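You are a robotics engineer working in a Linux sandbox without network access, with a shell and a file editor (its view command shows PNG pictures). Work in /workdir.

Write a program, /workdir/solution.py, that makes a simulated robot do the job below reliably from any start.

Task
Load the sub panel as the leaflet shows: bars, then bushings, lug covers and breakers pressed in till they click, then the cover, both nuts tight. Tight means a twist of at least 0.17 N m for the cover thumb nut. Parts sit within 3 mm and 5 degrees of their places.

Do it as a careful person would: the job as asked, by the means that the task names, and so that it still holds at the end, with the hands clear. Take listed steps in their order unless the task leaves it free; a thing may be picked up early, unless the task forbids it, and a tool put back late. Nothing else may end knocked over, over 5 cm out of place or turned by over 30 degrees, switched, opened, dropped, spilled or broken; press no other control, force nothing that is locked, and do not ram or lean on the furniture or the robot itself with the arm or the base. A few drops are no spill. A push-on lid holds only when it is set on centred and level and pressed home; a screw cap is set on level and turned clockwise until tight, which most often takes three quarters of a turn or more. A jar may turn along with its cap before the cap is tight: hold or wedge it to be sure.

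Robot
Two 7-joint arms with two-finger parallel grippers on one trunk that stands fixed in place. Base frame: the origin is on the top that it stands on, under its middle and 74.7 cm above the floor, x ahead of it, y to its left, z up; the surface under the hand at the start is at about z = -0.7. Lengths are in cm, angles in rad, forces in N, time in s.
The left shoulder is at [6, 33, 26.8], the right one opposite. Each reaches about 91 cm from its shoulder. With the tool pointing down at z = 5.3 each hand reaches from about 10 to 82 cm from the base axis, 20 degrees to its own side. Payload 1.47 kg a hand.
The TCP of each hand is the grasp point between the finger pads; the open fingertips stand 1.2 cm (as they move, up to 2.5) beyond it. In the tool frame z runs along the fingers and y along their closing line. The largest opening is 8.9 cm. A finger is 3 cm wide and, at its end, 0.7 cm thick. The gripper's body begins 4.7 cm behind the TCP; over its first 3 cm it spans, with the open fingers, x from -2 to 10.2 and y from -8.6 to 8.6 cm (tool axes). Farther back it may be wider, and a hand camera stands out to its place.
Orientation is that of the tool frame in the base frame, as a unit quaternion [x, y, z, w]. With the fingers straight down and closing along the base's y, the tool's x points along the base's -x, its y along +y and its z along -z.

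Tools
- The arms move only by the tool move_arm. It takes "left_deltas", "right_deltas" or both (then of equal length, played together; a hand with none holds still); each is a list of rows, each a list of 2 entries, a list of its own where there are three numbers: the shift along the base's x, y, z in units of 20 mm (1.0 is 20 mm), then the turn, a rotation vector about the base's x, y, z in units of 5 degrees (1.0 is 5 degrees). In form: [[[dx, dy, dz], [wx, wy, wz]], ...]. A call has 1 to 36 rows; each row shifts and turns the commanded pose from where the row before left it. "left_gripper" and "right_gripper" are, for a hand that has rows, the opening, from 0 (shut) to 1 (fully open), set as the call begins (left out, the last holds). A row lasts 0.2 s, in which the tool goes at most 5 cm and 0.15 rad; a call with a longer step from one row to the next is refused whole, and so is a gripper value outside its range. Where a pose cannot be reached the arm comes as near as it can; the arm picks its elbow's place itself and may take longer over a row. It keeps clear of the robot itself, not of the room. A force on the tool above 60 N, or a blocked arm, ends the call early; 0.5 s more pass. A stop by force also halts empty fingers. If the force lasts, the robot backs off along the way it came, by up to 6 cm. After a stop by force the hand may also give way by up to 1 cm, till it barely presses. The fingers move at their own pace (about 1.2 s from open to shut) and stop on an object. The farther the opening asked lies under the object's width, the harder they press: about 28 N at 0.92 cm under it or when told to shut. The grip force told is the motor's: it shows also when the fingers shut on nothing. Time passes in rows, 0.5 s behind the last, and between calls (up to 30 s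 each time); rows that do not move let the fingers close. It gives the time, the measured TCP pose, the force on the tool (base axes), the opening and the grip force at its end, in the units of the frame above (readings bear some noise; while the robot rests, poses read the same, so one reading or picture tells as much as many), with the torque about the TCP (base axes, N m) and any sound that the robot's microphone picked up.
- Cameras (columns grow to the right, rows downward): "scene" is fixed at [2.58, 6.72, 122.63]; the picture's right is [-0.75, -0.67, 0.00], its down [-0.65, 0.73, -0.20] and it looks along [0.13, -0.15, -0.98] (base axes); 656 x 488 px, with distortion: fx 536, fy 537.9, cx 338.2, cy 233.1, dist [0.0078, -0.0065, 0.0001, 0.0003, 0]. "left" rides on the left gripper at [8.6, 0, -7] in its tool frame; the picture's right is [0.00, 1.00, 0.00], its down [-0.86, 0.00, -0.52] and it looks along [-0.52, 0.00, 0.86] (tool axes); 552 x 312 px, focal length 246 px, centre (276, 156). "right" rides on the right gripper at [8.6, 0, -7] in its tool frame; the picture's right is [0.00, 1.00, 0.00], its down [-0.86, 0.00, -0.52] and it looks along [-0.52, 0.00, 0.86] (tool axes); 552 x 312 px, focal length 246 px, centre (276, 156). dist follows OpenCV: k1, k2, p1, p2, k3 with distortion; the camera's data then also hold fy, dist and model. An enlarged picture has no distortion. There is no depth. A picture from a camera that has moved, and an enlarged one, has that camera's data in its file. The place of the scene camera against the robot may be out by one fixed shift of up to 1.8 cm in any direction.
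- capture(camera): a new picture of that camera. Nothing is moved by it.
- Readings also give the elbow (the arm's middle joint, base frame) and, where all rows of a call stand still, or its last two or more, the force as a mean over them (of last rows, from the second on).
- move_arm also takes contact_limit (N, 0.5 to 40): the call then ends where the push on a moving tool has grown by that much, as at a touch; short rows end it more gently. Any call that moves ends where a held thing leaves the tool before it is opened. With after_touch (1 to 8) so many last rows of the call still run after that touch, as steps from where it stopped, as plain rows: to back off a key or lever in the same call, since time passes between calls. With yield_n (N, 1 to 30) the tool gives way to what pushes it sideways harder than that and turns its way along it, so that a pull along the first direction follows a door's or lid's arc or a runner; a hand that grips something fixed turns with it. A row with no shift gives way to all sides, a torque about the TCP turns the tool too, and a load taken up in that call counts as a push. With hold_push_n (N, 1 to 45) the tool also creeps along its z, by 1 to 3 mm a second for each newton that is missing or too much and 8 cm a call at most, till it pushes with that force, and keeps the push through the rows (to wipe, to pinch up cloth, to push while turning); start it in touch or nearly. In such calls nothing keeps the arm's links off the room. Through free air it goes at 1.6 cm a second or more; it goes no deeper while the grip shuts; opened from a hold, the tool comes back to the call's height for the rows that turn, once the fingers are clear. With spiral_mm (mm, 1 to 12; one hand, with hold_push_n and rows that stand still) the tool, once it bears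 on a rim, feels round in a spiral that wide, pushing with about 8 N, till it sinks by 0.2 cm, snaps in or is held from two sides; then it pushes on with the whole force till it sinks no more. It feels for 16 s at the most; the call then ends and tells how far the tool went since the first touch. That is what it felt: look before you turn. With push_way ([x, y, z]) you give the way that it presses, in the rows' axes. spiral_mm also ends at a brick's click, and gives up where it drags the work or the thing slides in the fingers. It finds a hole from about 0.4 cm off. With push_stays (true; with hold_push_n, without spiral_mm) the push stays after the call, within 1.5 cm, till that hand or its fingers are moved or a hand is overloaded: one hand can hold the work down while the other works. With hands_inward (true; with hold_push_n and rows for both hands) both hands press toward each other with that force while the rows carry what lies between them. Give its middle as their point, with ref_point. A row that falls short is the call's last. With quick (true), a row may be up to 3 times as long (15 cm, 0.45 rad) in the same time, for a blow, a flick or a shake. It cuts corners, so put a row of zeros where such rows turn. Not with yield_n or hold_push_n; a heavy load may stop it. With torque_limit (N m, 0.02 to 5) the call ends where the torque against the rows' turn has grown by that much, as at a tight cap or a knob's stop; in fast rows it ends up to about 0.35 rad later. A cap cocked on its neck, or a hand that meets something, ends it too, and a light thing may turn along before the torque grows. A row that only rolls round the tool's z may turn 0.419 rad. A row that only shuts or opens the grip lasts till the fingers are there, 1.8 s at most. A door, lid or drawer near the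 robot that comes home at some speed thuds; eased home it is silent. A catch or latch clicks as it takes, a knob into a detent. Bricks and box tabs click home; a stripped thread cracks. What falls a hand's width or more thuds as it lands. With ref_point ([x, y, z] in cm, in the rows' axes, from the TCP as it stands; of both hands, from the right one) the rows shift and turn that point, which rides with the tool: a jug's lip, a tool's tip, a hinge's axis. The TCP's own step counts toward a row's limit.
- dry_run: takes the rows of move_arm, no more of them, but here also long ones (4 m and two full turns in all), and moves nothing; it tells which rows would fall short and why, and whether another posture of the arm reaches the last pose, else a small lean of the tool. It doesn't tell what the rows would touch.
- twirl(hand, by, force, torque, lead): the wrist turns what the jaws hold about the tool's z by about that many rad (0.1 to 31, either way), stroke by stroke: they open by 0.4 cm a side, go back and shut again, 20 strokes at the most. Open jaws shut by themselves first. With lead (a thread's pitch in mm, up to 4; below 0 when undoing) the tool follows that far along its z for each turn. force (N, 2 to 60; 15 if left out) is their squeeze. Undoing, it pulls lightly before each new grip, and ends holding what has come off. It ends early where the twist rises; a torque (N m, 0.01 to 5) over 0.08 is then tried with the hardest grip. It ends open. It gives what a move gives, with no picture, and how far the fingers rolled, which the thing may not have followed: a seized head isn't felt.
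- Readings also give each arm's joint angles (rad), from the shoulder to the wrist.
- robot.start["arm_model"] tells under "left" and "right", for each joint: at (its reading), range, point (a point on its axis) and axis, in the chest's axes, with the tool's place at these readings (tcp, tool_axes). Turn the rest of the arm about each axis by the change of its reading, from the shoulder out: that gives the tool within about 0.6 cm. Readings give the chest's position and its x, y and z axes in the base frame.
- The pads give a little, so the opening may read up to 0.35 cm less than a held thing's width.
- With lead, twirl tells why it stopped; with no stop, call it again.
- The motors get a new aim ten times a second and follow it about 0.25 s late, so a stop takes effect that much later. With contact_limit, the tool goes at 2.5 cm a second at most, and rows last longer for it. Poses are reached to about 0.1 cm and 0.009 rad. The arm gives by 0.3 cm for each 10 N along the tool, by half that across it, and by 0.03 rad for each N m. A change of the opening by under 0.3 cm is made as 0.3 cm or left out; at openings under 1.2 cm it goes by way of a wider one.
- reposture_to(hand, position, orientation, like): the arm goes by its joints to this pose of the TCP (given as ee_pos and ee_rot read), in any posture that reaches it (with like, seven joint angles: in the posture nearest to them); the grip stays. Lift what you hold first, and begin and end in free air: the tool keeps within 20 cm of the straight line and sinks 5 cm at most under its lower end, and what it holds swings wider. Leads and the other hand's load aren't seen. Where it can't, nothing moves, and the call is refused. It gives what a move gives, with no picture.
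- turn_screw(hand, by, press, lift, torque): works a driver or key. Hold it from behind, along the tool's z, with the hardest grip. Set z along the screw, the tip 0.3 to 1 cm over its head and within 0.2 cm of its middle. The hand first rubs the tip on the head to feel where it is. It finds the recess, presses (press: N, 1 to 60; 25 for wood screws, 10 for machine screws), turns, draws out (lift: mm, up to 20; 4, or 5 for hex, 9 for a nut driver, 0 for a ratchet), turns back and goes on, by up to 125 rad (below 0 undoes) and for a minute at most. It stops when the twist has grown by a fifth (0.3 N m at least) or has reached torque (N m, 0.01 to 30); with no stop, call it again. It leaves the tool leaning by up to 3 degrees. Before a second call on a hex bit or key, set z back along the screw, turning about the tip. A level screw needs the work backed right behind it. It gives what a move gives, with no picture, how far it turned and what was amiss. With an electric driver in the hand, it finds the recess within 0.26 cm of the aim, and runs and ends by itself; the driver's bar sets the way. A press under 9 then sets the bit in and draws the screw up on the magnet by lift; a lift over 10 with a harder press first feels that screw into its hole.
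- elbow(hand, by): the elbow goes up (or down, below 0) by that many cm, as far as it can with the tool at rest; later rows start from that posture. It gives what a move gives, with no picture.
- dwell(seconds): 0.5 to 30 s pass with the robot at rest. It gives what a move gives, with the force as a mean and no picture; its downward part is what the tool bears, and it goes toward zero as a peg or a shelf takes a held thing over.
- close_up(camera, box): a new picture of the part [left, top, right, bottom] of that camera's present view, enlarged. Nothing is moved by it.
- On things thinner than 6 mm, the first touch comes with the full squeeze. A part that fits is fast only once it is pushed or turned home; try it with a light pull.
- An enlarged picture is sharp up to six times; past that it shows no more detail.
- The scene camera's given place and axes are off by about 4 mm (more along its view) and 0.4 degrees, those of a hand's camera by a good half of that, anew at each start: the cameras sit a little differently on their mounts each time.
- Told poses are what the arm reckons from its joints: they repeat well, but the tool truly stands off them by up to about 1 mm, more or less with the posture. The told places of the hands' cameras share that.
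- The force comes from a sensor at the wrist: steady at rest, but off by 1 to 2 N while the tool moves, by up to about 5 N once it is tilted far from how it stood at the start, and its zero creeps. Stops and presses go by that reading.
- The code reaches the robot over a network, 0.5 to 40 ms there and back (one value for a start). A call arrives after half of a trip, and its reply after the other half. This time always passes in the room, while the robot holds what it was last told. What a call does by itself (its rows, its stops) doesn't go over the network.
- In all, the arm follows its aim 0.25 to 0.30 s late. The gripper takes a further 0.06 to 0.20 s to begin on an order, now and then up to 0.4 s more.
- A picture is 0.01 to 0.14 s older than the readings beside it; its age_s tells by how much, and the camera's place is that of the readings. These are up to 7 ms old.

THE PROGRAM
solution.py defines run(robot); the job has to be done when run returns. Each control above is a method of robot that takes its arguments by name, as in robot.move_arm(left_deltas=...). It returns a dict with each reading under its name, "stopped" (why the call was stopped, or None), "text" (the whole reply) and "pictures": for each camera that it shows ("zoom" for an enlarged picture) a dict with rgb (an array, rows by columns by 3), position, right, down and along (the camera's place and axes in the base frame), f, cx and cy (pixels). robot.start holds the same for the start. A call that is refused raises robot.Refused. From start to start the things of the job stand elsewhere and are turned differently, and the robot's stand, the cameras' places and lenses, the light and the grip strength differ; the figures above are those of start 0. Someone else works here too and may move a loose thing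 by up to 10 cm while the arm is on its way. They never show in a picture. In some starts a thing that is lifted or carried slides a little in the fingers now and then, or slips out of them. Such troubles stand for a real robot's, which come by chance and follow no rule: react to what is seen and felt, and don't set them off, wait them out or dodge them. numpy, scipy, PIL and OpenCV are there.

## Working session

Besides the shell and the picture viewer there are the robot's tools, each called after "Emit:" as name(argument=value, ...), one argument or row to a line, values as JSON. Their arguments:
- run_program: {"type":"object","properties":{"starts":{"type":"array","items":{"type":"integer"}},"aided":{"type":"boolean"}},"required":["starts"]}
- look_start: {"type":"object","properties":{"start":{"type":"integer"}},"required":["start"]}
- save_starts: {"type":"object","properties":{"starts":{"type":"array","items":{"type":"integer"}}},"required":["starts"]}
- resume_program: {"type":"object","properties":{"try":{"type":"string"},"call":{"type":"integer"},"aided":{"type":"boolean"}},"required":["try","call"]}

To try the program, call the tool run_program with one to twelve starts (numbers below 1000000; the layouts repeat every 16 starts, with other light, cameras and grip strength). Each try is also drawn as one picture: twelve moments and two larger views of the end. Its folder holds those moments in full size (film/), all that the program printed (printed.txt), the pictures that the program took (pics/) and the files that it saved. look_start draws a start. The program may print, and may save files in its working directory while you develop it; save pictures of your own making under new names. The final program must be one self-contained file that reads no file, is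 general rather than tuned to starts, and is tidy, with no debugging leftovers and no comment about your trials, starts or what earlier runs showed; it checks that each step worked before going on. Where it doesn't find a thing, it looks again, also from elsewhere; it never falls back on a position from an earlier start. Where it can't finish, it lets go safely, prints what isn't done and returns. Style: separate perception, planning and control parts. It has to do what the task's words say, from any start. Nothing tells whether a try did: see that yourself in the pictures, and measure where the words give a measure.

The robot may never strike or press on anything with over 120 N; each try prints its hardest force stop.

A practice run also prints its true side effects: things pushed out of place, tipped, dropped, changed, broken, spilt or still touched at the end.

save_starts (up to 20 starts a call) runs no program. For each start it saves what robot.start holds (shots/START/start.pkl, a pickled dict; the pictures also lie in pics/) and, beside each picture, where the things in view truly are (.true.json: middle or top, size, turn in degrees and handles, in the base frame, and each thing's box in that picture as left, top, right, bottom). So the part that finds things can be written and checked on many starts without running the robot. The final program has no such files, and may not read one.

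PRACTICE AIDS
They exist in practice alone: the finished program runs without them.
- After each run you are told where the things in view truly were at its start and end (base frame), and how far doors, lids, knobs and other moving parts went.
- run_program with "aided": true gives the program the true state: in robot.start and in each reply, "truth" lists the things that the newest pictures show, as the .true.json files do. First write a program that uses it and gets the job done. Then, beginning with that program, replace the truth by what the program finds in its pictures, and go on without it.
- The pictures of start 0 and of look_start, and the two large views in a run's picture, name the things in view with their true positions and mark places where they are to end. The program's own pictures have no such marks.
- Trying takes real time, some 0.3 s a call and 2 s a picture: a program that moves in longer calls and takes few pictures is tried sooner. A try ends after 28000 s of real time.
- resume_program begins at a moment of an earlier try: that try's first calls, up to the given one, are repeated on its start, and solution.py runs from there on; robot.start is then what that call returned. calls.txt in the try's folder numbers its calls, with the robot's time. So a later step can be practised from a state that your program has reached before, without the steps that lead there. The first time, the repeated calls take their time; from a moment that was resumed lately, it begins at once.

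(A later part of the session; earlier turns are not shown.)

```bash
cd /workdir && cat src/f_control.py src/c9_scene.py; grep -n "KEEP_OUT\|COLUMNS" src/*.py
```

```text
# =============================================================================
# Control: the hands and their cameras
# =============================================================================

GIVE = np.array([0.017, 0.017, 0.033])  # how far the arm yields, in cm to the newton
THREAD_PITCH = 0.1
TIGHT = 0.24    # N m, with a margin over the 0.17 that is asked for


class Rig:
    """The link to the robot, with its newest readings."""

    def __init__(self, robot):
        self.robot, self.reading, self.clicks = robot, robot.start, 0
        self.slipped = False    # whether the loss of the part that was gripped last has been told
        self.hands = {name: Hand(self, name) for name in ("left", "right")}

    def call(self, tool, **arguments):
        try:
            reply = getattr(self.robot, tool)(**arguments)
        except self.robot.Refused as refusal:
            raise Refusal(f"{tool} was refused: {refusal}") from None
        if "left_ee_pos" in reply:
            self.reading = reply
        self.clicks += any(line.startswith("heard") and ("snap" in line or "click" in line)
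                           for line in reply["text"].splitlines())
        if "left the tool" in (reply.get("stopped") or ""):
            if not self.slipped:
                self.slipped = True
                raise Lost("the part slipped out of the fingers")
            if tool == "reposture_to":
                return self.call(tool, **arguments)
        return reply

    def other(self, hand):
        return next(h for h in self.hands.values() if h is not hand)


class Hand:
    """One arm with its gripper and camera."""

    def __init__(self, rig, name):
        self.rig, self.name = rig, name
        self.chain = Chain(rig.reading, name)
        self.lens = Lens()

    def read(self, what):
        return np.array(self.rig.reading[f"{self.name}_{what}"], float)

    @property
    def pose(self):
        pose = shift(*self.read("ee_pos"))
        pose[:3, :3] = Rotation.from_quat(self.read("ee_rot")).as_matrix()
        return pose

    @property
    def posture(self):
        return self.read("joint angles")

    @property
    def opening(self):
        return float(self.read("opening"))

    @property
    def height(self):
        return self.read("ee_pos")[2]

    @property
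    def force(self):
        return self.read("wrist_force")

    @property
    def holding(self):
        return self.read("grip_force") > 8 and self.opening > 0.4

    def play(self, steps, opening=None, **options):
        """Run rows given as shifts in cm and rotation vectors in rad."""
        rows = [[(step[:3] / 2).tolist(), (np.degrees(step[3:]) / 5).tolist()] for step in steps]
        options[f"{self.name}_deltas"] = rows
        if opening is not None:
            options[f"{self.name}_gripper"] = float(np.clip(opening / OPEN, 0, 1))
        return self.rig.call("move_arm", **options)

    def advance(self, goal, pace, **options):
        """Go straight to a pose, at most pace cm a row; tell why it stopped short, if it did."""
        step = gap(self.pose, goal)
        count = int(max(length(step[:3]) / pace, length(step[3:]) / 0.14)) + 1
        for first in range(0, count, 36):
            stopped = self.play([step / count] * min(36, count - first), **options)["stopped"]
            if stopped:
                return stopped
        return None

    def glide(self, goal, pace=2.0):
        """Go straight to a pose through free air."""
        stopped = self.advance(goal, pace)
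        if stopped:
            raise Trouble(f"the {self.name} arm was stopped: {stopped}")

    def align(self, goal):
        """Go to a pose, and make up for what the arm stays off it."""
        for _ in range(3):
            if length(gap(self.pose, goal)[:2]) > 0.03 or abs(gap(self.pose, goal)[2]) > 0.1:
                self.advance(goal, 0.3, contact_limit=8.0)

    def feel(self, goal, limit=6.0, pace=0.15):
        """Go slowly toward a pose till something is in the way; tell how far short it ended."""
        self.advance(goal, pace, contact_limit=limit)
        return self.height - goal[2, 3]

    def bear(self, push, idle):
        """One step toward pushing straight down with a force, and giving way sideways.

        Idle is the force reading in free air. Tells the load that the tool then bears.
        """
        steps = np.zeros((3, 6))
        steps[0, :3] = (self.force - idle - (0, 0, push)) * GIVE
        self.play(steps)
        return self.force - idle

    def sink(self, goal, idle):
        """Bear down lightly while the tool gets nearer to a pose; tell how far short it stays."""
        heights = [np.inf, np.inf, self.height]
        while heights[-3] - heights[-1] > 0.04 and heights[-1] > goal[2, 3]:
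            self.bear(4.0, idle)
            heights.append(self.height)
        return heights[-1] - goal[2, 3]

    def spiral(self):
        self.play(np.zeros((6, 6)), hold_push_n=8, spiral_mm=3, push_way=[0, 0, -1])

    def find_way_in(self, goal, lead):
        """Lower the tool lightly toward a pose, and feel round about it till the part goes in.

        Gives the force reading of the free tool.
        """
        for along in (0, -0.12, 0.12):
            aim = shift(*goal[:2, 0] * along) @ goal
            self.align(raised(aim, lead + 0.3))
            idle = self.force
            self.feel(raised(aim, -0.2), 3.0, 0.06)
            if self.sink(goal, idle) > lead / 2:
                self.spiral()
            if self.sink(goal, idle) < lead / 2 and length(gap(self.pose, goal)[:2]) < 0.45:
                return idle
            self.relax(idle)
            self.glide(raised(self.pose, goal[2, 3] + lead + 0.6 - self.height))
        raise Trouble("the part does not go into its seat")

    def press(self, lowest, idle, most=49):
        """Push down harder and harder while the tool is above a height; tell whether something clicked."""
        clicks, load = self.rig.clicks, 0.0
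        for _ in range(20):
            load = self.bear(min(load + 8, most + 4), idle)[2]
            if self.rig.clicks > clicks or self.rig.reading["stopped"] or load > most or self.height < lowest:
                break
        return self.rig.clicks > clicks

    def screw_down(self, goal, thread, width, degrees):
        """Turn a nut down its stud, stroke by stroke; tell whether it got tight at its place.

        On its way back the hand gives way to the side push that it felt during the stroke.
        """
        start = raised(goal, thread) @ turn("z", -degrees / 2)
        stroke = np.array([0, 0, -THREAD_PITCH, 0, 0, -2 * np.pi]) * degrees / 360
        self.set_opening(width + 1.0)
        back = gap(self.pose, start)
        for count in range(15 * 360 // degrees):
            self.play([back / 12] * 12)
            idle = self.force
            self.set_opening(width - 1.2)
            if not self.holding:
                return False
            gripped, descent = self.force, count * THREAD_PITCH * degrees / 360
            stroke[2] *= descent < thread
            stopped = self.play([stroke / 6] * 6, torque_limit=TIGHT / 2)["stopped"]
            if stopped and self.tighten():
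                return descent > thread / 2
            push = (gripped + self.force) / 2 - idle
            self.set_opening(width + 1.0)
            back = gap(self.pose, raised(start, -min(descent, thread)))
            if not stopped:
                back[:2], back[3:] = (push * GIVE / 2)[:2], -stroke[3:]
        return False

    def tighten(self):
        """Twist the gripped nut; tell whether it twice stood up to the full torque."""
        tries = (self.rig.call("twirl", hand=self.name, by=0.6, lead=10 * THREAD_PITCH, torque=TIGHT)
                 for _ in range(2))
        return all("rose to the torque" in (reply["stopped"] or "") for reply in tries)

    def relax(self, idle):
        for _ in range(5):
            if length(self.force - idle) > 2.5:
                self.bear(0, idle)

    def set_opening(self, opening):
        return self.play([np.zeros(6)], opening)

    def grasp(self, width):
        """Shut the fingers firmly; tell whether they have stopped on something of that width."""
        self.set_opening(max(0.0, width - 1.2))
        self.rig.slipped = False
        return self.holding and abs(self.opening - width + 0.1) < 0.35

    def swing(self, end, start=None):
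        """Go by the joints to a posture, in stretches short enough to foresee."""
        start = self.posture if start is None else start
        pose = self.chain.tool(end[None])[0]
        stretch = np.abs((end - start) * SWEEP).max()
        if stretch < 1.0:
            try:
                stopped = self.rig.call(
                    "reposture_to", hand=self.name, position=pose[:3, 3].tolist(), like=end.tolist(),
                    orientation=Rotation.from_matrix(pose[:3, :3]).as_quat().tolist())["stopped"]
                if stopped:
                    raise Trouble(f"the {self.name} arm was stopped: {stopped}")
                return
            except Refusal:
                if stretch < 0.15:
                    return self.glide(pose)
        self.swing((start + end) / 2, start)
        self.swing(end, (start + end) / 2)

    def picture(self, window=None):
        """A picture of the whole view, or of a window (left, top, right, bottom) of it."""
        if window is None:
            shot = self.rig.call("capture", camera=self.name)["pictures"][self.name]
        else:
            reply = self.rig.call("close_up", camera=self.name, box=[float(w) for w in window])
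            shot = reply["pictures"]["zoom"]
        return View(shot, self.lens, self.pose, self.opening, self.posture)

    def tiles(self):
        """Four enlarged pictures that make up the whole view."""
        return [self.picture((x, y, x + 276, y + 156)) for y in (0, 156) for x in (0, 276)]

    def focus(self, shape, margin):
        """An enlarged picture of a shape, with a margin in cm round it."""
        local = moved(inverse(self.pose @ CAMERA), shape.skin(1.0))
        pixels = (276, 156) + 246 * local[:, :2] / np.maximum(local[:, 2:], 2)
        border = 246 * margin / max(2, local[:, 2].mean())
        low, high = (np.clip(p, 0, (552, 312)) for p in (pixels.min(0) - border, pixels.max(0) + border))
        size = np.array([552, 312]) * max(1 / 6, *((high - low) / (552, 312)))
        corner = np.clip((low + high - size) / 2, 0, (552, 312) - size)
        return self.picture((*corner, *(corner + size)))


# =============================================================================
# Perception: what is known of the work
# =============================================================================

@dataclass(eq=False)
class Part:
    kind: Kind
    pose: np.ndarray
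    seated: bool = False
    looks: dict = field(default_factory=dict)   # how like each kind it was, when last seen from close by

    def lead(self, rival):
        """How much more like its own kind than like another it is known to look."""
        return 0.1 + self.looks.get(self.kind, 0.1) - self.looks.get(rival, 0)

    @property
    def shape(self):
        return self.kind.shape.at(self.pose)

    @property
    def middle(self):
        return (self.pose @ self.kind.middle)[:3, 3]


@dataclass
class Scene:
    """The table with all that is known to be on it."""

    table: float = -0.6
    top: Shape = None
    panel: np.ndarray = None
    fixtures: Shape = field(default_factory=Shape)
    strays: Shape = field(default_factory=Shape)    # things seen, but not known for what they are
    parts: list = field(default_factory=list)

    def things(self, but=None):
        """All that stands on the table and is known for what it is, except one part."""
        shapes = [MAST, PLATES, self.fixtures] + [p.shape for p in self.parts if p is not but]
        if self.panel is not None:
            shapes.append((CASE + INSIDE + BATTENS).at(self.panel))
        return union(shapes)

    def around(self, part):
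        """What may hide a part from a camera close to it."""
        return self.things(part).near(part.middle, 20)

    def footprints(self):
        """What is known to hide the table."""
        return self.things() + COLUMNS + BULK.at(self.panel)

    def obstacles(self, but=None):
        return self.things(but) + self.strays

    def room(self, but=None, headroom=0.0):
        """The obstacles together with the table top and the wall behind it."""
        return (self.obstacles(but) + box(200, 200, (-50, self.table + headroom))
                + box((75, 200), 200, (0, 200)))

    def is_over_panel(self, point):
        return BULK.cut(FLOOR).at(self.panel).distance(point) < 0

    def ground(self, kind, pose):
        """The table's height by a part; one that lies on it shows that best."""
        lowest = moved(pose, kind.corners)[:, 2].min()
        return lowest if lowest < self.table + 0.3 else self.table

    def settled(self, kind, pose):
        """The pose of a part that has come straight down on the table from a pose."""
        return raised(pose, self.table - moved(pose, kind.corners)[:, 2].min())

    def loaded_panel(self):
        """The panel with its seated parts, in its own frame."""
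        return PANEL + union(p.shape for p in self.parts if p.seated).at(inverse(self.panel))

    def missing(self):
        kinds = [seat.kind for seat in SEATS]
        for part in self.parts:
            kinds.remove(part.kind)
        return kinds

    def loose(self, kind):
        return [p for p in self.parts if p.kind is kind and not p.seated]

    def correct(self, part, pose, looks):
        """Note where a part lies. If it was mistaken for another, so was that one for it."""
        part.pose, part.looks, kind = pose, looks, max(looks, key=looks.get)
        if kind in self.missing() and part.lead(kind) < 0:
            part.kind = kind
        for other in sorted(self.loose(kind), key=lambda other: other.lead(part.kind)):
            if part.lead(kind) + other.lead(part.kind) < 0:
                other.kind, part.kind = part.kind, kind

    def is_there(self, part, views):
        """Whether the views still show a part where it was, or do not show that place."""
        views = showing(views, part.middle, 7, 250 if part.kind is COVER else 10)
        blockers = self.things(part).near(part.middle, 12)
        return not views or min(judge(part.kind, part.pose, views, blockers, 1)[1:]) > 0.3

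    def trays(self):
        """Regions off the table into which a part may fall: thirds of the panel and of the loose cover."""
        frames = [(self.panel, (FLOOR, RIM + 3))] + [(cover.pose, (-1, 4)) for cover in self.loose(COVER)]
        return [box((x - 5, x + 5), 9, heights).at(frame) for frame, heights in frames for x in (-10, 0, 10)]

    def spot(self, kind, region, views):
        """The likeliest part of a kind in a region, however it may lie, and how well it shows."""
        frame, half, _ = next(region.solids())
        room = self.things() + box(200, 200, (-50, self.table))
        pose, support = examine(kind, region, views, room.near(frame[:3, 3], length(half) + kind.radius + 12))
        normal = pose[:3, np.argmax(np.abs(pose[2, :3]))]
        slope = np.cross(normal * np.sign(normal[2]), UP)
        level = nudged(pose @ kind.middle, np.append(np.zeros(3), slope)) @ inverse(kind.middle)
        is_level = length(moved(level - pose, kind.corners)).max() < 0.2
        sunk = self.table - moved(pose, kind.corners)[:, 2].min()
        return Part(kind, level if is_level else pose), min(support, 1 - sunk)

    def review(self, views, area):
        """Bring what is known of an area of the table up to date."""
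        self.parts[:] = [p for p in self.parts if p.seated or area.distance(p.middle) > -3
                         or self.is_there(p, views)]
        if COVER in self.missing():
            cover = find_cover(TableMap(views, self.table, area.grown(20), 0.5), self.footprints())
            self.parts += [] if cover is None else [Part(COVER, cover)]
        chart = TableMap(views, self.table, area, 0.25)
        wanted = [kind for kind in self.missing() if kind is not COVER]
        self.parts += [Part(*found) for found in find_parts(chart, wanted, self.footprints())]
        self.strays = (chart.unexplained(self.footprints(), self.top)
                       + self.strays[area.distance(self.strays.poses[:, :3, 3]) > -3])
        for cover in self.loose(COVER):
            if area.distance(cover.middle) <= -3:   # whatever it lies on
                self.strays += box(14, 7.5, (-3, -0.1)).at(cover.pose)


src/b_models.py:202:COLUMNS = union(cylinder(6, 33 * s, 11.0, (0, 32)) for s in (-1, 1))
src/b_models.py:205:KEEP_OUT = union(cylinder(x, 33 * s, 13.5, heights) for s in (-1, 1)
src/c1_vision.py:119:        robot = self.covered(self.fingers + MAST + COLUMNS)
src/c9_scene.py:49:        return self.things() + COLUMNS + BULK.at(self.panel)
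src/e_grasp.py:189:    ways = np.where(COLUMNS.distance(tools[..., None, :3, 3]) < 8, -tools[..., :3, 2], ways)
src/e_grasp.py:233:        near = (self.scene.obstacles(part) + KEEP_OUT).near(place, 22)
src/e_grasp.py:303:        near = scene.obstacles(part) + COLUMNS + BULK.at(scene.panel)
src/e_grasp.py:432:        near = (self.scene.obstacles(part) + COLUMNS).near(part.middle, 25)
```

```bash
cd /workdir && cat src/b_models.py
```

```text
# =============================================================================
# Models: the panel, its parts and the robot
# =============================================================================
# The panel's frame lies on the table under its middle. Its x runs along the
# row of breakers, away from the lugs; its y points to the neutral bar.

FLOOR, PAN, RIM = 2.1, 4.5, 8.9
PITCH = 2.54
PIN_X, PIN_Y, POST_TOP = 5.5, 6.3, 4.5
HOLE_X, HOLE_Y = 12.6, 3.0
LUG_X, LUG_Y, LUG_FOOT = -12.78, 2.6, 3.9
STUDS, STUD_TOP = ((-13.6, 7.1), (13.6, -7.1)), 10.6
COVER_THICK, KNOB_Y = 0.25, 5.0
SHOULDER, FACE = 4.19, 5.58
LABEL_Y = (-0.61, 1.21)
# The row of breakers: each label, its middle in pitches and its poles.
WAYS = (("60 A", -3.0, 2), ("20 A", -1.5, 1), ("15 A", -0.5, 1),
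        ("30 A", 1.0, 2), ("GFI", 2.5, 1), ("15 A", 3.5, 1))

LABELS = union(box((x * PITCH - n * PITCH / 2 + 0.19, x * PITCH + n * PITCH / 2 - 0.19),
                   LABEL_Y, (PAN, PAN)) for _, x, n in WAYS)
CASE = union([box(15.25, (8.5 * s, 8.75 * s), (FLOOR - 0.2, RIM)) for s in (-1, 1)]
             + [box((15.0 * s, 15.25 * s), 8.75, (FLOOR - 0.2, RIM)) for s in (-1, 1)]
             + [box(15.0, 8.5, (FLOOR - 0.2, FLOOR))])
BULK = box(15.25, 8.75, (0, RIM))
BATTENS = union(box((6.7 * s, 10.3 * s), 10.5, (0, FLOOR - 0.2)) for s in (-1, 1))
INSIDE = union(
    [box(10.35, 3.9, (FLOOR, PAN)), box((-13.55, -10.35), 3.9, (FLOOR, LUG_FOOT))]
    + [box(10.35, (3.9 * s, 4.15 * s), (FLOOR, 5.3)) for s in (-1, 1)]
    + [box((x * PITCH - 0.07, x * PITCH + 0.07), (2.03, 3.25), (PAN, 5.6))
       for x in np.arange(-3.5, 4)]
    + [cylinder(PIN_X * a, PIN_Y * b, d, z) for a in (-1, 1) for b in (-1, 1)
       for d, z in ((1.4, (FLOOR, POST_TOP)), (0.5, (POST_TOP, 5.7)))]
    + [box((LUG_X - 0.7, LUG_X + 0.7), (LUG_Y * s - 0.7, LUG_Y * s + 0.7), (LUG_FOOT, 5.3))
       for s in (-1, 1)]
    + [cylinder(HOLE_X, HOLE_Y * s, 2.2, (FLOOR, FLOOR)) for s in (-1, 1)]
    + [cylinder(x, y, d, z) for x, y in STUDS
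       for d, z in ((1.4, (FLOOR, RIM)), (0.6, (RIM, STUD_TOP)))])
PANEL = CASE + INSIDE + LABELS

# The leaflet's frame lies under the middle of its front edge, x pointing behind it.
LEAFLET_FACE = box((0, 29.7), 21.0, (-0.2, 0)).at(turn("y", -62))
LEAFLET = LEAFLET_FACE + box((7, 19.5), 16.0, (0, 12)) + box((0.5, 19.5), 21.0, (0, 1))


# How paints show: hue in degrees, saturation, and the log of their lightness against the table.
PAINTS = {"black": (0, 0, -0.8), "grey": (0, 0, 0.2), "white": (0, 0, 0.65),
          "steel": (35, 0.1, 0.2), "copper": (21, 0.68, 0.1), "yellow": (43, 0.84, 0.55),
          "red": (4, 0.74, -0.2), "orange": (21, 0.73, 0.2), "blue": (222, 0.65, -0.15),
          "green": (128, 0.44, -0.5)}
PALE = ("grey", "white", "steel")


@dataclass(frozen=True, eq=False)
class Kind:
    """A kind of part. Its frame lies under its middle when it stands as it will in the panel."""

    name: str
    shape: Shape
    paints: tuple   # the colours of its first solids
    rests: tuple    # the turns from upright into each outline that it can show on the table
    twins: tuple    # the turns about its middle that change that outline little
    folds: int      # how many ways round it fits its place; 0 if any way does
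    faces: tuple    # boxes and cylinders that the fingers may take across their y
    holds: tuple    # places (x, y, z) for the fingertips that leave it free to go into the panel
    leans: tuple = (0,)     # and the angles by which the fingers may lean there

    @cached_property
    def corners(self):
        points = self.shape.skin(0.5)
        return points[ConvexHull(points).vertices]

    @cached_property
    def middle(self):
        return shift(*(self.corners.min(0) + self.corners.max(0)) / 2)

    @cached_property
    def radius(self):
        return length(self.corners - self.middle[:3, 3]).max()

    @cached_property
    def size(self):
        return round(float(self.shape.halves[0].prod() * self.shape.halves[0, 1]), 1)

    def lying(self, attitude):
        """Its pose in that attitude with its middle over the origin and its lowest point at 0."""
        pose = attitude @ inverse(self.middle)
        return raised(pose, -moved(pose, self.corners)[:, 2].min())

    @cached_property
    def spins(self):
        """The turns about its z that make no difference to it."""
        return np.array([turn("z", a) for a in range(0, 360, 360 // (self.folds or 36))])

    @cached_property
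    def attitudes(self):
        """One turn from upright for each face that it can lie on."""
        turns = [rest @ twin for rest in self.rests for twin in self.twins]
        return list({tuple(np.round(t[2, :3]).astype(int)): t for t in turns[::-1]}.values())

    def is_usual(self, pose):
        """Whether it lies as such parts mostly do: in its first rest, or the mirror of it."""
        return pose[2, 2] > -0.5 and abs(pose[2, :3] @ self.rests[0][2, :3]) > 0.9

    def nearest_spin(self, pose, like):
        """Of the poses that make no difference to it, the one most like another."""
        step = 360 / (self.folds or 36000)
        return pose @ turn("z", step * round(heading(inverse(pose) @ like) / step))

    def lookalikes(self, pose):
        return [pose @ self.middle @ twin @ inverse(self.middle) for twin in self.twins]


SAME, QUARTER = np.eye(4), turn("z", 90)
ON_SIDE, ON_END, OVER = turn("y", 90), turn("x", 90), turn("x", 180)


def breaker(name, poles, body, toggle, extra=Shape()):
    """The slot that takes the stab is at the +y end; the toggle is nearer the other."""
    side = poles * PITCH / 2 - 0.05
    block, crown = box(side, 3.79, (0, SHOULDER)), box(side - 0.02, 2.18, (SHOULDER, FACE))
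    marks = union(box((x - 0.15, x + 0.15), (-3.79, -1.7), (0, 0)).at(OVER)
                  + cylinder(x, -3.08, 0.69, (SHOULDER, SHOULDER)) for x in spread(side - 1.22, 3.0))
    shape = block + box(side - 0.68, (-1.16, -0.33), (FACE, 6.55)) + crown + marks + extra
    faces = (crown, block, box(3.79, side, (0, SHOULDER)).at(QUARTER),
             box(side, (0, FACE), (-2.18, -0.8)).at(ON_END))
    return Kind(name, shape, (body, toggle), (ON_SIDE, SAME, ON_END), (SAME, turn("z", 180)), 1,
                faces, ((max(0.0, 1.7 - side), 0, SHOULDER + 0.15),))


def bar(name, metal):
    block = box(7.0, 0.55, (0, 1.6))
    slots = union(box((x - 0.25, x + 0.25), 0.05, (1.6, 1.6)) for x in range(-4, 5))
    pin_holes = union(cylinder(PIN_X * s, 0, 0.6, (0.8, 0.8)).at(shift(z=0.8) @ face)
                      for s in (-1, 1) for face in (SAME, OVER))
    wire_holes = union(cylinder(x, 0, 0.38, (0.55, 0.55)).at(shift(z=0.68) @ turn("x", angle))
                       for x in range(-4, 5) for angle in (-90, 90))
    return Kind(name, block + slots + pin_holes + wire_holes, (metal,), (SAME, ON_END), (SAME, OVER), 2,
                (block, box(7.0, (0, 1.6), 0.55).at(ON_END)), tuple((x, 0, 0.7) for x in (0, -2, 2)))


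NEUTRAL_BAR, GROUND_BAR = bar("neutral bar", "grey"), bar("ground bar", "copper")
BREAKERS = {"60 A": breaker("60 A breaker", 2, "black", "red"),
            "30 A": breaker("30 A breaker", 2, "grey", "green"),
            "20 A": breaker("20 A breaker", 1, "grey", "orange"),
            "15 A": breaker("15 A breaker", 1, "black", "blue"),
            "GFI": breaker("GFI breaker", 1, "white", "black", box(0.45, (0.13, 0.69), (FACE, 5.75)))}
HEAD, DISC = cylinder(0, 0, 2.9, (0.8, 2.2)), cylinder(0, 0, 2.64, (0.35, 1.5))
BUSHING = Kind("bushing", union(
    [HEAD, cylinder(0, 0, 2.1, (0, 0.8)), cylinder(0, 0, 2.6, (2.3, 2.3)),
     cylinder(0, 0, 1.6, (2.3, 2.3)), cylinder(0, 0, 1.6, (0, 0)).at(OVER)]),
    ("black",), (SAME, ON_SIDE, OVER), (SAME, OVER), 0, (HEAD,), ((0, 0, 1.55),), (0, -10, 10))
CUBE = box(1.04, 1.04, (0, 2.08))
GROOVE = union(box(1.0, 0.02, (1.04, 1.04)).at(turn("z", a) @ shift(z=1.8) @ ON_END)
               for a in range(0, 360, 90))
LUG_COVER = Kind("lug cover", CUBE + GROOVE + box(0.79, 0.79, (0, 0)).at(OVER),
                 ("yellow",), (SAME,), (SAME, OVER, *(turn(a, d) for a in "xy" for d in (-90, 90))),
                 4, (CUBE,), ((0, 0, 1.1),), (0, -10, 10))
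NUT = Kind("thumb nut", union(
    [DISC, cylinder(0, 0, 1.6, (0, 0.35)), cylinder(0, 0, 0.64, (1.5, 1.5)),
     cylinder(0, 0, 0.64, (0, 0)).at(OVER)]),
    ("steel",), (SAME, ON_SIDE), (SAME, OVER), 0, (DISC,), ((0, 0, 0.5),))
KNOBS = tuple(cylinder(0, KNOB_Y * s, 2.17, (1.4, 2.5)) for s in (-1, 1))
COVER = Kind("cover", union(
    [box(15.55, 9.05, (0, COVER_THICK)), *KNOBS, box(10.2, 2.35, (COVER_THICK, COVER_THICK))]
    + [cylinder(0, KNOB_Y * s, 1.35, (COVER_THICK, 1.4)) for s in (-1, 1)]
    + [cylinder(x, y, 0.82, (COVER_THICK, COVER_THICK)) for x, y in STUDS]),
    ("grey", "black"), (SAME,), (SAME,), 2, KNOBS[:1], ((0, -KNOB_Y, COVER_THICK + 0.1),))


@dataclass(frozen=True, eq=False)
class Seat:
    """A place in the panel for a part."""

    kind: Kind
    pose: np.ndarray    # in the panel's frame
    lead: float         # how far above its place the part first meets the panel
    clicks: bool = False
    proud: float = 0.0  # how far above its place the gripper still has to be well clear
    thread: float = 0.0  # how far it is screwed down
    aside: float = 0.0  # how far along x it keeps from its neighbour on the way down


# The steps of the leaflet, in their order.
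SEATS = (Seat(NEUTRAL_BAR, shift(0, PIN_Y, POST_TOP), 1.2),
         Seat(GROUND_BAR, shift(0, -PIN_Y, POST_TOP), 1.2),
         *(Seat(BUSHING, shift(HOLE_X, y, FLOOR - 0.8), 0.8, True, 0.4) for y in (HOLE_Y, -HOLE_Y)),
         *(Seat(LUG_COVER, shift(LUG_X, y, LUG_FOOT), 1.4, True, 0.3) for y in (LUG_Y, -LUG_Y)),
         *(Seat(BREAKERS[label], shift(x * PITCH, 0, PAN), 1.1, True, aside=0.4)
           for label, x, _ in WAYS),
         Seat(COVER, shift(z=RIM), STUD_TOP - RIM),
         *(Seat(NUT, shift(x, y, RIM + COVER_THICK), STUD_TOP - RIM - COVER_THICK, thread=0.6)
           for x, y in STUDS))
KINDS = tuple(dict.fromkeys(seat.kind for seat in SEATS))

# What belongs to the robot's stand: the camera mast and the arms' base plates.
MAST = (cylinder(0, 0, 11.0, (-2, 9)) + box((-11, 7.5), 3.0, (9, 12))
        + cylinder(0, 0, 5.0, (0, 70)).at(shift(-0.5, 0, 11) @ turn("y", -12))
        + box((-24, 0), 9.0, (70, 92)))
PLATES = union(box((-4, 13.6), (26.4 * s, 39.6 * s), (-2, 0))
               + cylinder(6, 33 * s, 12.8, (0, 1.2)) for s in (-1, 1))
COLUMNS = union(cylinder(6, 33 * s, 11.0, (0, 32)) for s in (-1, 1))

# The robot lets neither hand come nearer to the columns than this.
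KEEP_OUT = union(cylinder(x, 33 * s, 13.5, heights) for s in (-1, 1)
                 for x, heights in ((6.5, (-5, 32)), (7.2, (1, 9.6)), (7.7, (2.5, 9.6))))

OPEN = 8.88
CAMERA = np.array([[0, -0.8555, -0.5178, 8.6], [1, 0, 0, 0],
                   [0, -0.5178, 0.8555, -7.0], [0, 0, 0, 1]])
# The pads of the fully open fingers, as the camera sees them.
PADS = union(box(1.47, (4.47 * s, 5.27 * s), (-2.6, 1.15)) for s in (-1, 1))
# Capsules round the right arm standing straight up, from its shoulder: the
# number of joints before the link, two ends and a radius.
LINKS = ((0, (0, 0, -22), (0, 0, -11), 5.0),
         (1, (0, 0, -11), (0, 0, 0), 5.0), (1, (0, 0, 0), (0, 5, 0), 5.2),
         (2, (0, 8.5, 0), (0, 8.5, 11), 5.2), (2, (0, 8.5, 11), (0, 0, 15), 5.0),
         (3, (0, 0, 17), (5, 0, 28.5), 5.0), (3, (5.25, 0, 29.3), (5.25, -4, 29.3), 5.0),
         (4, (5.25, -8.5, 29.3), (-1, -8, 39), 4.6), (4, (-1, -8, 39), (-2.5, 0, 42), 4.6),
         (4, (-2.5, 0, 42), (-2.5, 0, 49), 4.5),
         (5, (-2.5, 0, 49), (-2.5, -6.5, 58), 3.6), (5, (-2.5, -6.5, 58), (-2.5, -6, 63.5), 4.0),
         (6, (-2.5, -4, 63.5), (-2.5, 0, 63.5), 4.6), (6, (-2.5, 0, 63.5), (-10.1, 0, 62), 4.5),
         (6, (-10.1, 0, 61), (-10.1, 0, 71), 4.3))


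def fingertip(opening):
    """How far the fingertips stand beyond the TCP; they swing on 5.5 cm links."""
    return np.sqrt(5.5 ** 2 - (opening / 2 - 0.89) ** 2) - 3.0


def strut(start, end, half_x, half_thick):
    """A box between two (y, z) places of the tool frame."""
    (y, z), along = np.add(start, end) / 2, np.subtract(end, start)
    angle = np.degrees(np.arctan2(along[1], along[0]))
    return box(half_x, length(along) / 2, half_thick).at(shift(0, y, z) @ turn("x", angle))


def fingers_shape(opening):
    y, tip = opening / 2, fingertip(opening)
    elbow = (np.interp(opening, (0, 2.9, 5.3, OPEN), (4.8, 6.1, 7.1, 8.2)),
             np.interp(opening, (0, 2.9, 5.3, OPEN), (-4.0, -4.5, -5.3, -6.8)))
    joint, heel = (y + 1.05, tip - 4.6), (y + 2.9, tip - 6.2)
    finger = (box(1.5, (y, y + 0.75), (tip - 3.9, tip))
              + box(0.85, (y + 0.75, y + 1.25), (tip - 3.9, tip - 1.0))
              + box(1.4, (y + 0.3, y + 1.7), (tip - 5.3, tip - 3.9))
              + strut(joint, heel, 1.3, 0.65) + strut(heel, elbow, 0.7, 0.6)
              + strut(np.add(elbow, (0.1, 0.4)), (3.5, -9.3), 0.7, 0.55)
              + strut(joint, (2.0, -7.6), 1.4, 0.6))
    return finger + finger.at(turn("z", 180))


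HOUSING = (box(2.1, 5.2, (-14.5, -4.7)) + box(2.7, 3.8, (-14.5, -6.2))
           + cylinder(0, 0, 7.4, (-15.0, -9.0)) + box((-5.7, -3.3), 1.7, (-11.8, -7.8)))
CAMERA_CASE = box(1.3, 1.3, (-2.7, -0.2)).at(CAMERA) + box((3.5, 8), 0.6, (-12, -8.5))


@lru_cache(maxsize=None)
def gripper_points(opening, spacing=0.8):
    return np.concatenate([fingers_shape(opening).skin(spacing), HOUSING.skin(2 * spacing),
                           CAMERA_CASE.skin(2 * spacing)])
```

```bash
cd /workdir && ls runs | tail -20; ls runs/056_start50 runs/055_start50 | head -60; cat dev/z1.py dev/harness.py
```

```text
051_start20
051_start23
051_start28
052_start27
052_start28
052_start29
053_start33
053_start41
053_start42
053_start43
053_start44
053_start45
053_start46
053_start47
053_start53
054_start50
054_start66
054_start69
055_start50
056_start50
runs/055_start50:
calls.txt
ck_366.pkl
film
film.png
log.txt
pics
printed.txt
shots.pkl
solution.py
trace.txt

runs/056_start50:
calls.txt
film
film.png
log.txt
pics
printed.txt
shots.pkl
solution.py
trace.txt
JOB=[None]; LINES=[]; T0=time.time(); _print=print
def tr(*a):
    LINES.append(' '.join(str(x) for x in a)); open('trace.txt','w').write('\n'.join(LINES)+'\n')
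def print(*a,**k):
    flush(); tr('**',*a,'c%d s%d'%(CALLS[0],len(SHOTS))); _print(*a,**k)
def f(v,n=2): return '['+' '.join('%.*f'%(n,x) for x in np.ravel(v))+']'
def wrap(owner,name,after,before=None):
    g=globals() if owner is None else None
    fn=g[name] if g else getattr(owner,name)
    def w(*a,**k):
        c=before(*a,**k) if before else None
        r=fn(*a,**k)
        if after: after(r,c,*a,**k)
        return r
    if g: g[name]=w
    else: setattr(owner,name,w)
LASTFIT=[None]
def _fit(r,c,*a,**k): LASTFIT[0]=r
wrap(None,'fit',_fit)
def _fih(r,c,kind,pose,view,bl):
    a,b=inverse(view.tool)@pose,inverse(view.tool)@r[0]
    tr('  inhand',f(b[:3,3]-a[:3,3]),f(np.degrees(gap(a,b)[3:]),1),'%.2f'%r[1],'s%d'%view.number); SHOTS[view.number]['fits']=[(kind.name,r[0])]; SHOTS[view.number]['prior']=pose
wrap(None,'find_in_hand',_fih)
def _meas(r,c,sk,hand,part,held,goal):
    P=r[1]@inverse(goal)@sk.scene.panel; SHOTS[-1]['fits']=[(part.kind.name,hand.pose@r[0]),('panel',P)]; LINES[-1]+=' panel '+f(gap(goal,r[1])[:3]@hand.pose[:3,:3])+' %.2f'%LASTFIT[0][1]
wrap(Skills,'measure',_meas)
def _rec0(kind,pose,view,bl): SHOTS[view.number]['fits']=[(kind.name,pose)]; SHOTS[view.number]['prior']=pose
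def _recog(r,c,kind,pose,view,bl):
    SHOTS[view.number]['fits']=[(kind.name,r[0])]; g=gap(pose,r[0]); tr('  seen',f(g[:3]),f(np.degrees(g[3:]),0),'s%d'%view.number,'' if max(r[1],key=r[1].get) is kind else 'AS '+f(list(r[1].values())))
wrap(None,'recognise',_recog,_rec0)
def _pin(r,c,kind,pose,views,bl):
    if views: SHOTS[-1]['fits']=[(kind.name,r)]; LINES[-1]+=' '+f(gap(pose,r)[:3])+'%.2f'%LASTFIT[0][1]
wrap(None,'pinpoint',_pin)
def _shows(r,c,kind,pose,view,bl):
    flush(); SHOTS[-1]['fits']=[(kind.name,LASTFIT[0][0])]; SHOTS[-1]['prior']=pose; m=(pose@kind.middle)[:3,3]
    tr('  shows',r,f(gap(pose,LASTFIT[0][0])[:3]),'%.2f'%LASTFIT[0][1],'s%d'%view.number,[(f(np.array(t['centre'])-m,1),t.get('tilt')) for t in TRUTH[0] if length(np.array(t['centre'])-m)<1.5])
wrap(None,'shows_at',_shows)
GOAL=[np.eye(4)]; BUF=[]
def _fw0(hand,goal,lead): GOAL[0]=goal; BUF.clear()
def flush(*a,**k):
    if BUF: tr('   ',' '.join(BUF)[:900]); BUF.clear()
wrap(Hand,'find_way_in',lambda *a:BUF.append('|'),_fw0)
def _bear(r,c,hand,push,idle):
    d=gap(GOAL[0],hand.pose)[:3]; BUF.append('%.2f/%.0f%s%s'%(d[2],r[2],'(%.0f)'%length(r[:2]) if length(r[:2])>4 else '','!' if hand.rig.clicks>c else ''))
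wrap(Hand,'bear',_bear,lambda hand,*a:hand.rig.clicks)
def _feel(r,c,hand,goal,limit=6,pace=0):
    if limit==3.0:
        d=gap(GOAL[0],hand.pose)[:3]; BUF.append('[%.2f,%.2f>%.2f]'%(*d[:2]@GOAL[0][:2,:2],d[2]))
wrap(Hand,'feel',_feel)
TRUTH=[[]]
def _tr(r,c,rig,tool,**k):
    if 'truth' in r: TRUTH[0]=r['truth']
    if tool=='twirl': BUF.append('twirl:%s/%s'%(r.get('fingers rolled'),(r['stopped'] or 'None')[:28]))
    for l in r['text'].splitlines():
        if l.startswith('heard') and 'snap' not in l: flush(); tr('  ',l,'c%d'%CALLS[0])
wrap(Rig,'call',_tr)
def _pic(r,c,*a): SHOTS[-1]['truth']=TRUTH[0]
wrap(Hand,'picture',_pic)
def _perf0(sk,m,seat):
    flush(); t=m.take.pose@m.grip.tool; pickle.dump(state(JOB[0]),open('ck_%d.pkl'%CALLS[0],'wb'))
    tr(m.part.kind.name,m.hand.name,'SEAT' if m.seats else 'PASS' if m.then else 'to '+f(m.leave.pose[:2,3],0)+'up%.0f'%m.leave.pose[2,2],'from',f(m.part.middle,1),'up%.1f'%m.part.pose[2,2],'w%.1f tilt%.0f cost%.0f'%(m.grip.width,np.degrees(np.arccos(-t[2,2].clip(-1,1))),m.cost),'c%d t%.0f'%(CALLS[0],time.time()-T0))
wrap(Skills,'perform',flush,_perf0)
def _sp(r,c,hand):
    d=gap(GOAL[0],hand.pose)[:3]; BUF.append('spiral[%.2f,%.2f>%.2f]'%(*d[:2]@GOAL[0][:2,:2],d[2]))
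wrap(Hand,'spiral',_sp)
wrap(Skills,'press_home',None,lambda *a:BUF.append('FINGERTIP'))
wrap(Hand,'screw_down',lambda r,c,hand,goal,*w:BUF.append('screwed %s strokes %d z%.2f'%(r,(CALLS[0]-c)//4,hand.height-goal[2,3])),lambda *a:CALLS[0])
def _rv0(S,views,area):
    if S.top is not None: pickle.dump(dict(state(JOB[0]),views=[v.number for v in views],area=vars(area)),open('rv_%d.pkl'%CALLS[0],'wb'))
    return list(S.parts)
def _rv(r,c,S,views,area):
    tr('  review',f(area.poses[0,:2,3],0),'c%d t%.0f'%(CALLS[0],time.time()-T0),'gone',[p.kind.name for p in c if p not in S.parts],'new',[p.kind.name+f(p.middle,1)+'up%.1f'%p.pose[2,2] for p in S.parts if p not in c] if c else '','missing',[k.name for k in S.missing()],'strays',len(S.strays.poses))
wrap(Scene,'review',_rv,_rv0)
def _spot0(S,kind,region,views): pickle.dump(dict(state(JOB[0]),views=[v.number for v in views],area=vars(region),kind=kind.name),open('rv_%d.pkl'%CALLS[0],'wb'))
def _spot(r,c,S,kind,region,views):
    p=r[0]
    for v in views: SHOTS[v.number]['fits']=[(kind.name,p.pose)]
    tr('  spot',f(region.poses[0,:3,3],0),f(region.halves[0,:1],0),'c%d s%d+%d t%.0f'%(CALLS[0],views[0].number if views else 0,len(views),time.time()-T0),f(p.middle,1),'tilt%.0f sup%.2f'%(np.degrees(np.arccos(p.pose[2,2].clip(-1,1))),r[1]),[(t['name'][-9:],t.get('tilt')) for t in TRUTH[0] if length(np.array(t['centre'])-p.middle)<0.8])
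wrap(Scene,'spot',_spot,_spot0)
def _ji(r,c,job,robot): JOB[0]=job; START[0]=START[0] or robot.start
wrap(Job,'__init__',_ji)
def _srch(job,place): tr('  search',f(place,1))
wrap(Job,'search',None,_srch)
_run=run
def run(robot):
    try:
        _run(robot); job=JOB[0]; P=job.scene.panel
        for h in job.hands:
            q=job.planner.viewpoint(h,P[:3,3]+(0,0,38),P[:3,3]+(0,0,9)) if P is not None else None
            if q is not None: job.skills.go(h,q); cv2.imwrite('end.png',h.focus(CASE.at(P),2).rgb[...,::-1]); job.stand_back(); break
    finally: flush(); tr('end c%d t%.0f sim%.0f'%(CALLS[0],time.time()-T0,JOB[0].rig.reading['time'])); finish()
def resume(robot,ck):
    job=begin(robot,ck); to_do=list(SEATS)[sum(p.seated for p in job.scene.parts):]
    try:
        while to_do: job.install(to_do[0]); to_do.pop(0)
        print('done')
    except Trouble as e: print('FAILED',e)
    finally: flush(); finish()
    job.stand_back()
# ---- dev harness
import pickle, time, os, re
np.set_printoptions(precision=2,suppress=True,linewidth=170)
K={s.kind.name:s.kind for s in SEATS}
SHOTS=[]; CALLS=[0]; VERBOSE=[False]; LOGF=[]
_vinit=View.__init__
def _rec(self,shot,lens,tool,opening,posture=None):
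    _vinit(self,shot,lens,tool,opening,posture); self.number=len(SHOTS)
    SHOTS.append(dict(shot=dict(shot),fix=lens.fix,table=lens.table,grey=lens.grey,tool=tool,opening=opening,call=CALLS[0]))
View.__init__=_rec
_call=Rig.call
def _logged(self,tool,**a):
    try: r=_call(self,tool,**a)
    except Trouble as e:
        CALLS[0]+=1; LOGF.append('%d %s %s\n   %s'%(CALLS[0],tool,{k:v for k,v in a.items() if 'deltas' not in k},self.reading.get('text','')+'\nstopped RAISED '+str(e))); raise
    CALLS[0]+=1
    LOGF.append('%d %s %s\n   %s'%(CALLS[0],tool,{k:v for k,v in a.items() if 'deltas' not in k},r['text']))
    return r
Rig.call=_logged
def p6(T): return np.r_[T[:3,3],np.degrees(Rotation.from_matrix(T[:3,:3]).as_rotvec())]
def state(job):
    S=job.scene
    return dict(start={k:v for k,v in START[0].items() if k!='pictures'},lens={h.name:vars(h.lens) for h in job.hands},table=S.table,top=vars(S.top),panel=S.panel,
      fixtures=vars(S.fixtures),strays=vars(S.strays),parts=[(p.kind.name,p.pose,p.seated) for p in S.parts],call=CALLS[0])
def checkpoint(job,name):
    pickle.dump(state(job),open('ck_%s.pkl'%name,'wb')); print('checkpoint',name,'call',CALLS[0],'t %.0f'%job.rig.reading['time'])
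START=[None]
def begin(robot,ck=None):
    if ck is None:
        START[0]=robot.start; return Job(robot)
    d=pickle.load(open(ck,'rb')); now=robot.start; START[0]=d['start']
    class Proxy:
        start=d['start']
        def __getattr__(s,n): return getattr(robot,n)
    job=Job(Proxy()); CALLS[0]=d['call']
    job.rig.reading=now if 'left_ee_pos' in now else robot.dwell(seconds=0.5)
    for h in job.hands: vars(h.lens).update(d['lens'][h.name])
    S=job.scene; S.table,S.top,S.panel=d['table'],Shape(**d['top']),d['panel']
    S.fixtures=Shape(**d['fixtures']); S.strays=Shape(**d['strays'])+Shape(**d.get('rest',{})); S.parts[:]=[Part(K[n],T,s) for n,T,s in d['parts']]
    return job
def finish(first=0):
    pickle.dump(SHOTS[first:],open('shots.pkl','wb')); open('log.txt','w').write('\n'.join(LOGF))
def brief(job,hand,tag=''):
    r=job.rig.reading; t=r['text']
    print(tag,'F',np.array(r[hand.name+'_wrist_force']),'open',r[hand.name+'_opening'],'stop:',r['stopped'],'| sound:',r.get('sound'))
```

```bash
cd /workdir && cat runs/055_start50/trace.txt; echo; cat runs/056_start50/trace.txt; echo; grep -n -A12 "thumb nut" runs/054_start50/trace.txt | cut -c1-220 | head -60
```

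```text
thumb nut right to [15 22]up1 from [18.1 26.7 0.2] up1.0 w0.0 tilt0 cost30 c366 t405
    [16.73,26.10>3.37] 3.37/2 3.36/5 3.25/3 3.06/0
** done /workdir/runs/054_start50/ck_366.pkl [array([24.85, 33.15,  0.29]), array([15.04, 22.16,  0.24])] c386 s0

** done /workdir/runs/054_start50/ck_366.pkl [array([24.85, 33.15,  0.29]), array([18.14, 26.72,  0.24])] c366 s0

26:thumb nut right to [15 22]up1 from [18.1 26.7 0.2] up1.0 w0.0 tilt0 cost22 c366 t598
27:** Looking again: the thumb nut is not where it was. c370 s105
28-  search [18.1 26.7 8.4]
29:  review [18 27] c397 t643 gone [] new ['thumb nut[18.2 26.8 0.3]up1.0'] missing [] strays 5
30:  spot [18 27 0] [2] c418 s117+4 t682 [18.2 26.8 0.3] tilt0 sup0.74 [('thumb nut', 0)]
31:thumb nut right to [15 22]up1 from [18.2 26.8 0.3] up1.0 w0.0 tilt0 cost25 c418 t715
32:** Looking again: the thumb nut is not where it was. c436 s122
33-  search [18.2 26.7 8.6]
34:  review [18 27] c462 t780 gone [] new ['thumb nut[18.2 26.8 0.3]up1.0'] missing [] strays 6
35:  spot [18 27 0] [2] c481 s134+4 t814 [18.2 26.7 0.3] tilt0 sup0.73 [('thumb nut', 0)]
36:thumb nut right to [15 22]up1 from [18.2 26.7 0.3] up1.0 w0.0 tilt0 cost28 c481 t840
37:** Looking again: the thumb nut is not where it was. c497 s139
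38-  search [18.3 26.7 8.5]
39:  review [18 27] c523 t907 gone [] new ['thumb nut[18.2 26.8 0.3]up1.0'] missing [] strays 7
40:  spot [18 27 0] [2] c540 s151+4 t941 [18.2 26.8 0.3] tilt0 sup0.70 [('thumb nut', 0)]
41:thumb nut right to [15 22]up1 from [18.2 26.8 0.3] up1.0 w0.0 tilt0 cost33 c540 t968
42:** Looking again: the thumb nut is not where it was. c557 s156
43-  search [18.2 26.7 8.5]
44:  review [18 27] c585 t1036 gone [] new ['thumb nut[18.2 26.8 0.4]up1.0'] missing [] strays 5
45:  spot [18 27 0] [2] c608 s168+4 t1073 [18.2 26.7 0.2] tilt0 sup0.74 [('thumb nut', 0)]
46:thumb nut right to [15 22]up1 from [18.2 26.7 0.2] up1.0 w0.0 tilt0 cost35 c608 t1101
47:** Looking again: the thumb nut is not where it was. c626 s173
48-  search [18.4 26.7 8.5]
49:  review [18 27] c650 t1167 gone [] new ['thumb nut[18.2 26.8 0.3]up1.0'] missing [] strays 6
50:  spot [18 27 0] [2] c672 s185+4 t1205 [18.2 26.8 0.3] tilt0 sup0.71 [('thumb nut', 0)]
51:thumb nut right to [15 22]up1 from [18.2 26.8 0.3] up1.0 w0.0 tilt0 cost41 c672 t1233
52:** Looking again: the thumb nut is not where it was. c689 s190
53-  search [18.4 26.8 8.5]
54:  review [18 27] c717 t1300 gone [] new ['thumb nut[18.3 26.8 0.3]up1.0'] missing [] strays 6
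55:  spot [18 27 0] [2] c738 s202+4 t1335 [18.2 26.8 0.2] tilt0 sup0.71 [('thumb nut', 0)]
56:thumb nut right to [15 22]up1 from [18.2 26.8 0.2] up1.0 w0.0 tilt0 cost44 c738 t1362
57:** Looking again: the thumb nut is not where it was. c755 s207
58-  search [18.2 26.7 8.5]
59:  review [18 27] c783 t1430 gone [] new ['thumb nut[18.2 26.8 0.4]up1.0'] missing [] strays 5
60:  spot [18 27 0] [2] c805 s219+4 t1465 [18.2 26.7 0.3] tilt0 sup0.73 [('thumb nut', 0)]
61:thumb nut right to [15 22]up1 from [18.2 26.7 0.3] up1.0 w0.0 tilt0 cost49 c805 t1492
62:** Looking again: the thumb nut is not where it was. c822 s224
63-  search [18.2 26.8 8.6]
64:  review [18 27] c846 t1557 gone [] new ['thumb nut[18.2 26.8 0.3]up1.0'] missing [] strays 6
65:  spot [18 27 0] [2] c868 s236+4 t1593 [18.2 26.7 0.2] tilt0 sup0.73 [('thumb nut', 0)]
66:thumb nut right to [15 22]up1 from [18.2 26.7 0.2] up1.0 w0.0 tilt0 cost52 c868 t1621
67:** Looking again: the thumb nut is not where it was. c884 s241
68-  search [18.2 26.8 8.5]
69:  review [18 27] c910 t1687 gone [] new ['thumb nut[18.2 26.8 0.3]up1.0'] missing [] strays 6
70:  spot [18 27 0] [2] c933 s253+4 t1723 [18.2 26.8 0.3] tilt0 sup0.71 [('thumb nut', 0)]
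71:thumb nut right to [15 22]up1 from [18.2 26.8 0.3] up1.0 w0.0 tilt0 cost57 c933 t1749
72:** Looking again: the thumb nut is not where it was. c950 s258
73-  search [18.1 26.7 8.5]
74:  review [18 27] c976 t1813 gone [] new ['thumb nut[18.2 26.8 0.3]up1.0'] missing [] strays 5
75:  spot [18 27 0] [2] c998 s270+4 t1849 [18.2 26.8 0.3] tilt0 sup0.70 [('thumb nut', 0)]
76:thumb nut right to [15 22]up1 from [18.2 26.8 0.3] up1.0 w0.0 tilt0 cost61 c998 t1875
77:** Looking again: the thumb nut is not where it was. c1018 s275
78-  search [18.1 26.7 8.5]
79:  review [18 27] c1044 t1941 gone [] new ['thumb nut[18.2 26.8 0.3]up1.0'] missing [] strays 5
80:  spot [18 27 0] [2] c1065 s287+4 t1975 [18.2 26.8 0.3] tilt0 sup0.75 [('thumb nut', 0)]
81:thumb nut right to [15 22]up1 from [18.2 26.8 0.3] up1.0 w0.0 tilt0 cost64 c1065 t2002
82:** Looking again: the thumb nut is not where it was. c1081 s292
83-  search [18.3 26.8 8.6]
84:  review [18 27] c1107 t2066 gone [] new ['thumb nut[18.2 26.8 0.3]up1.0'] missing [] strays 6
85:  spot [18 27 0] [2] c1127 s304+4 t2100 [18.2 26.8 0.3] tilt0 sup0.71 [('thumb nut', 0)]
```

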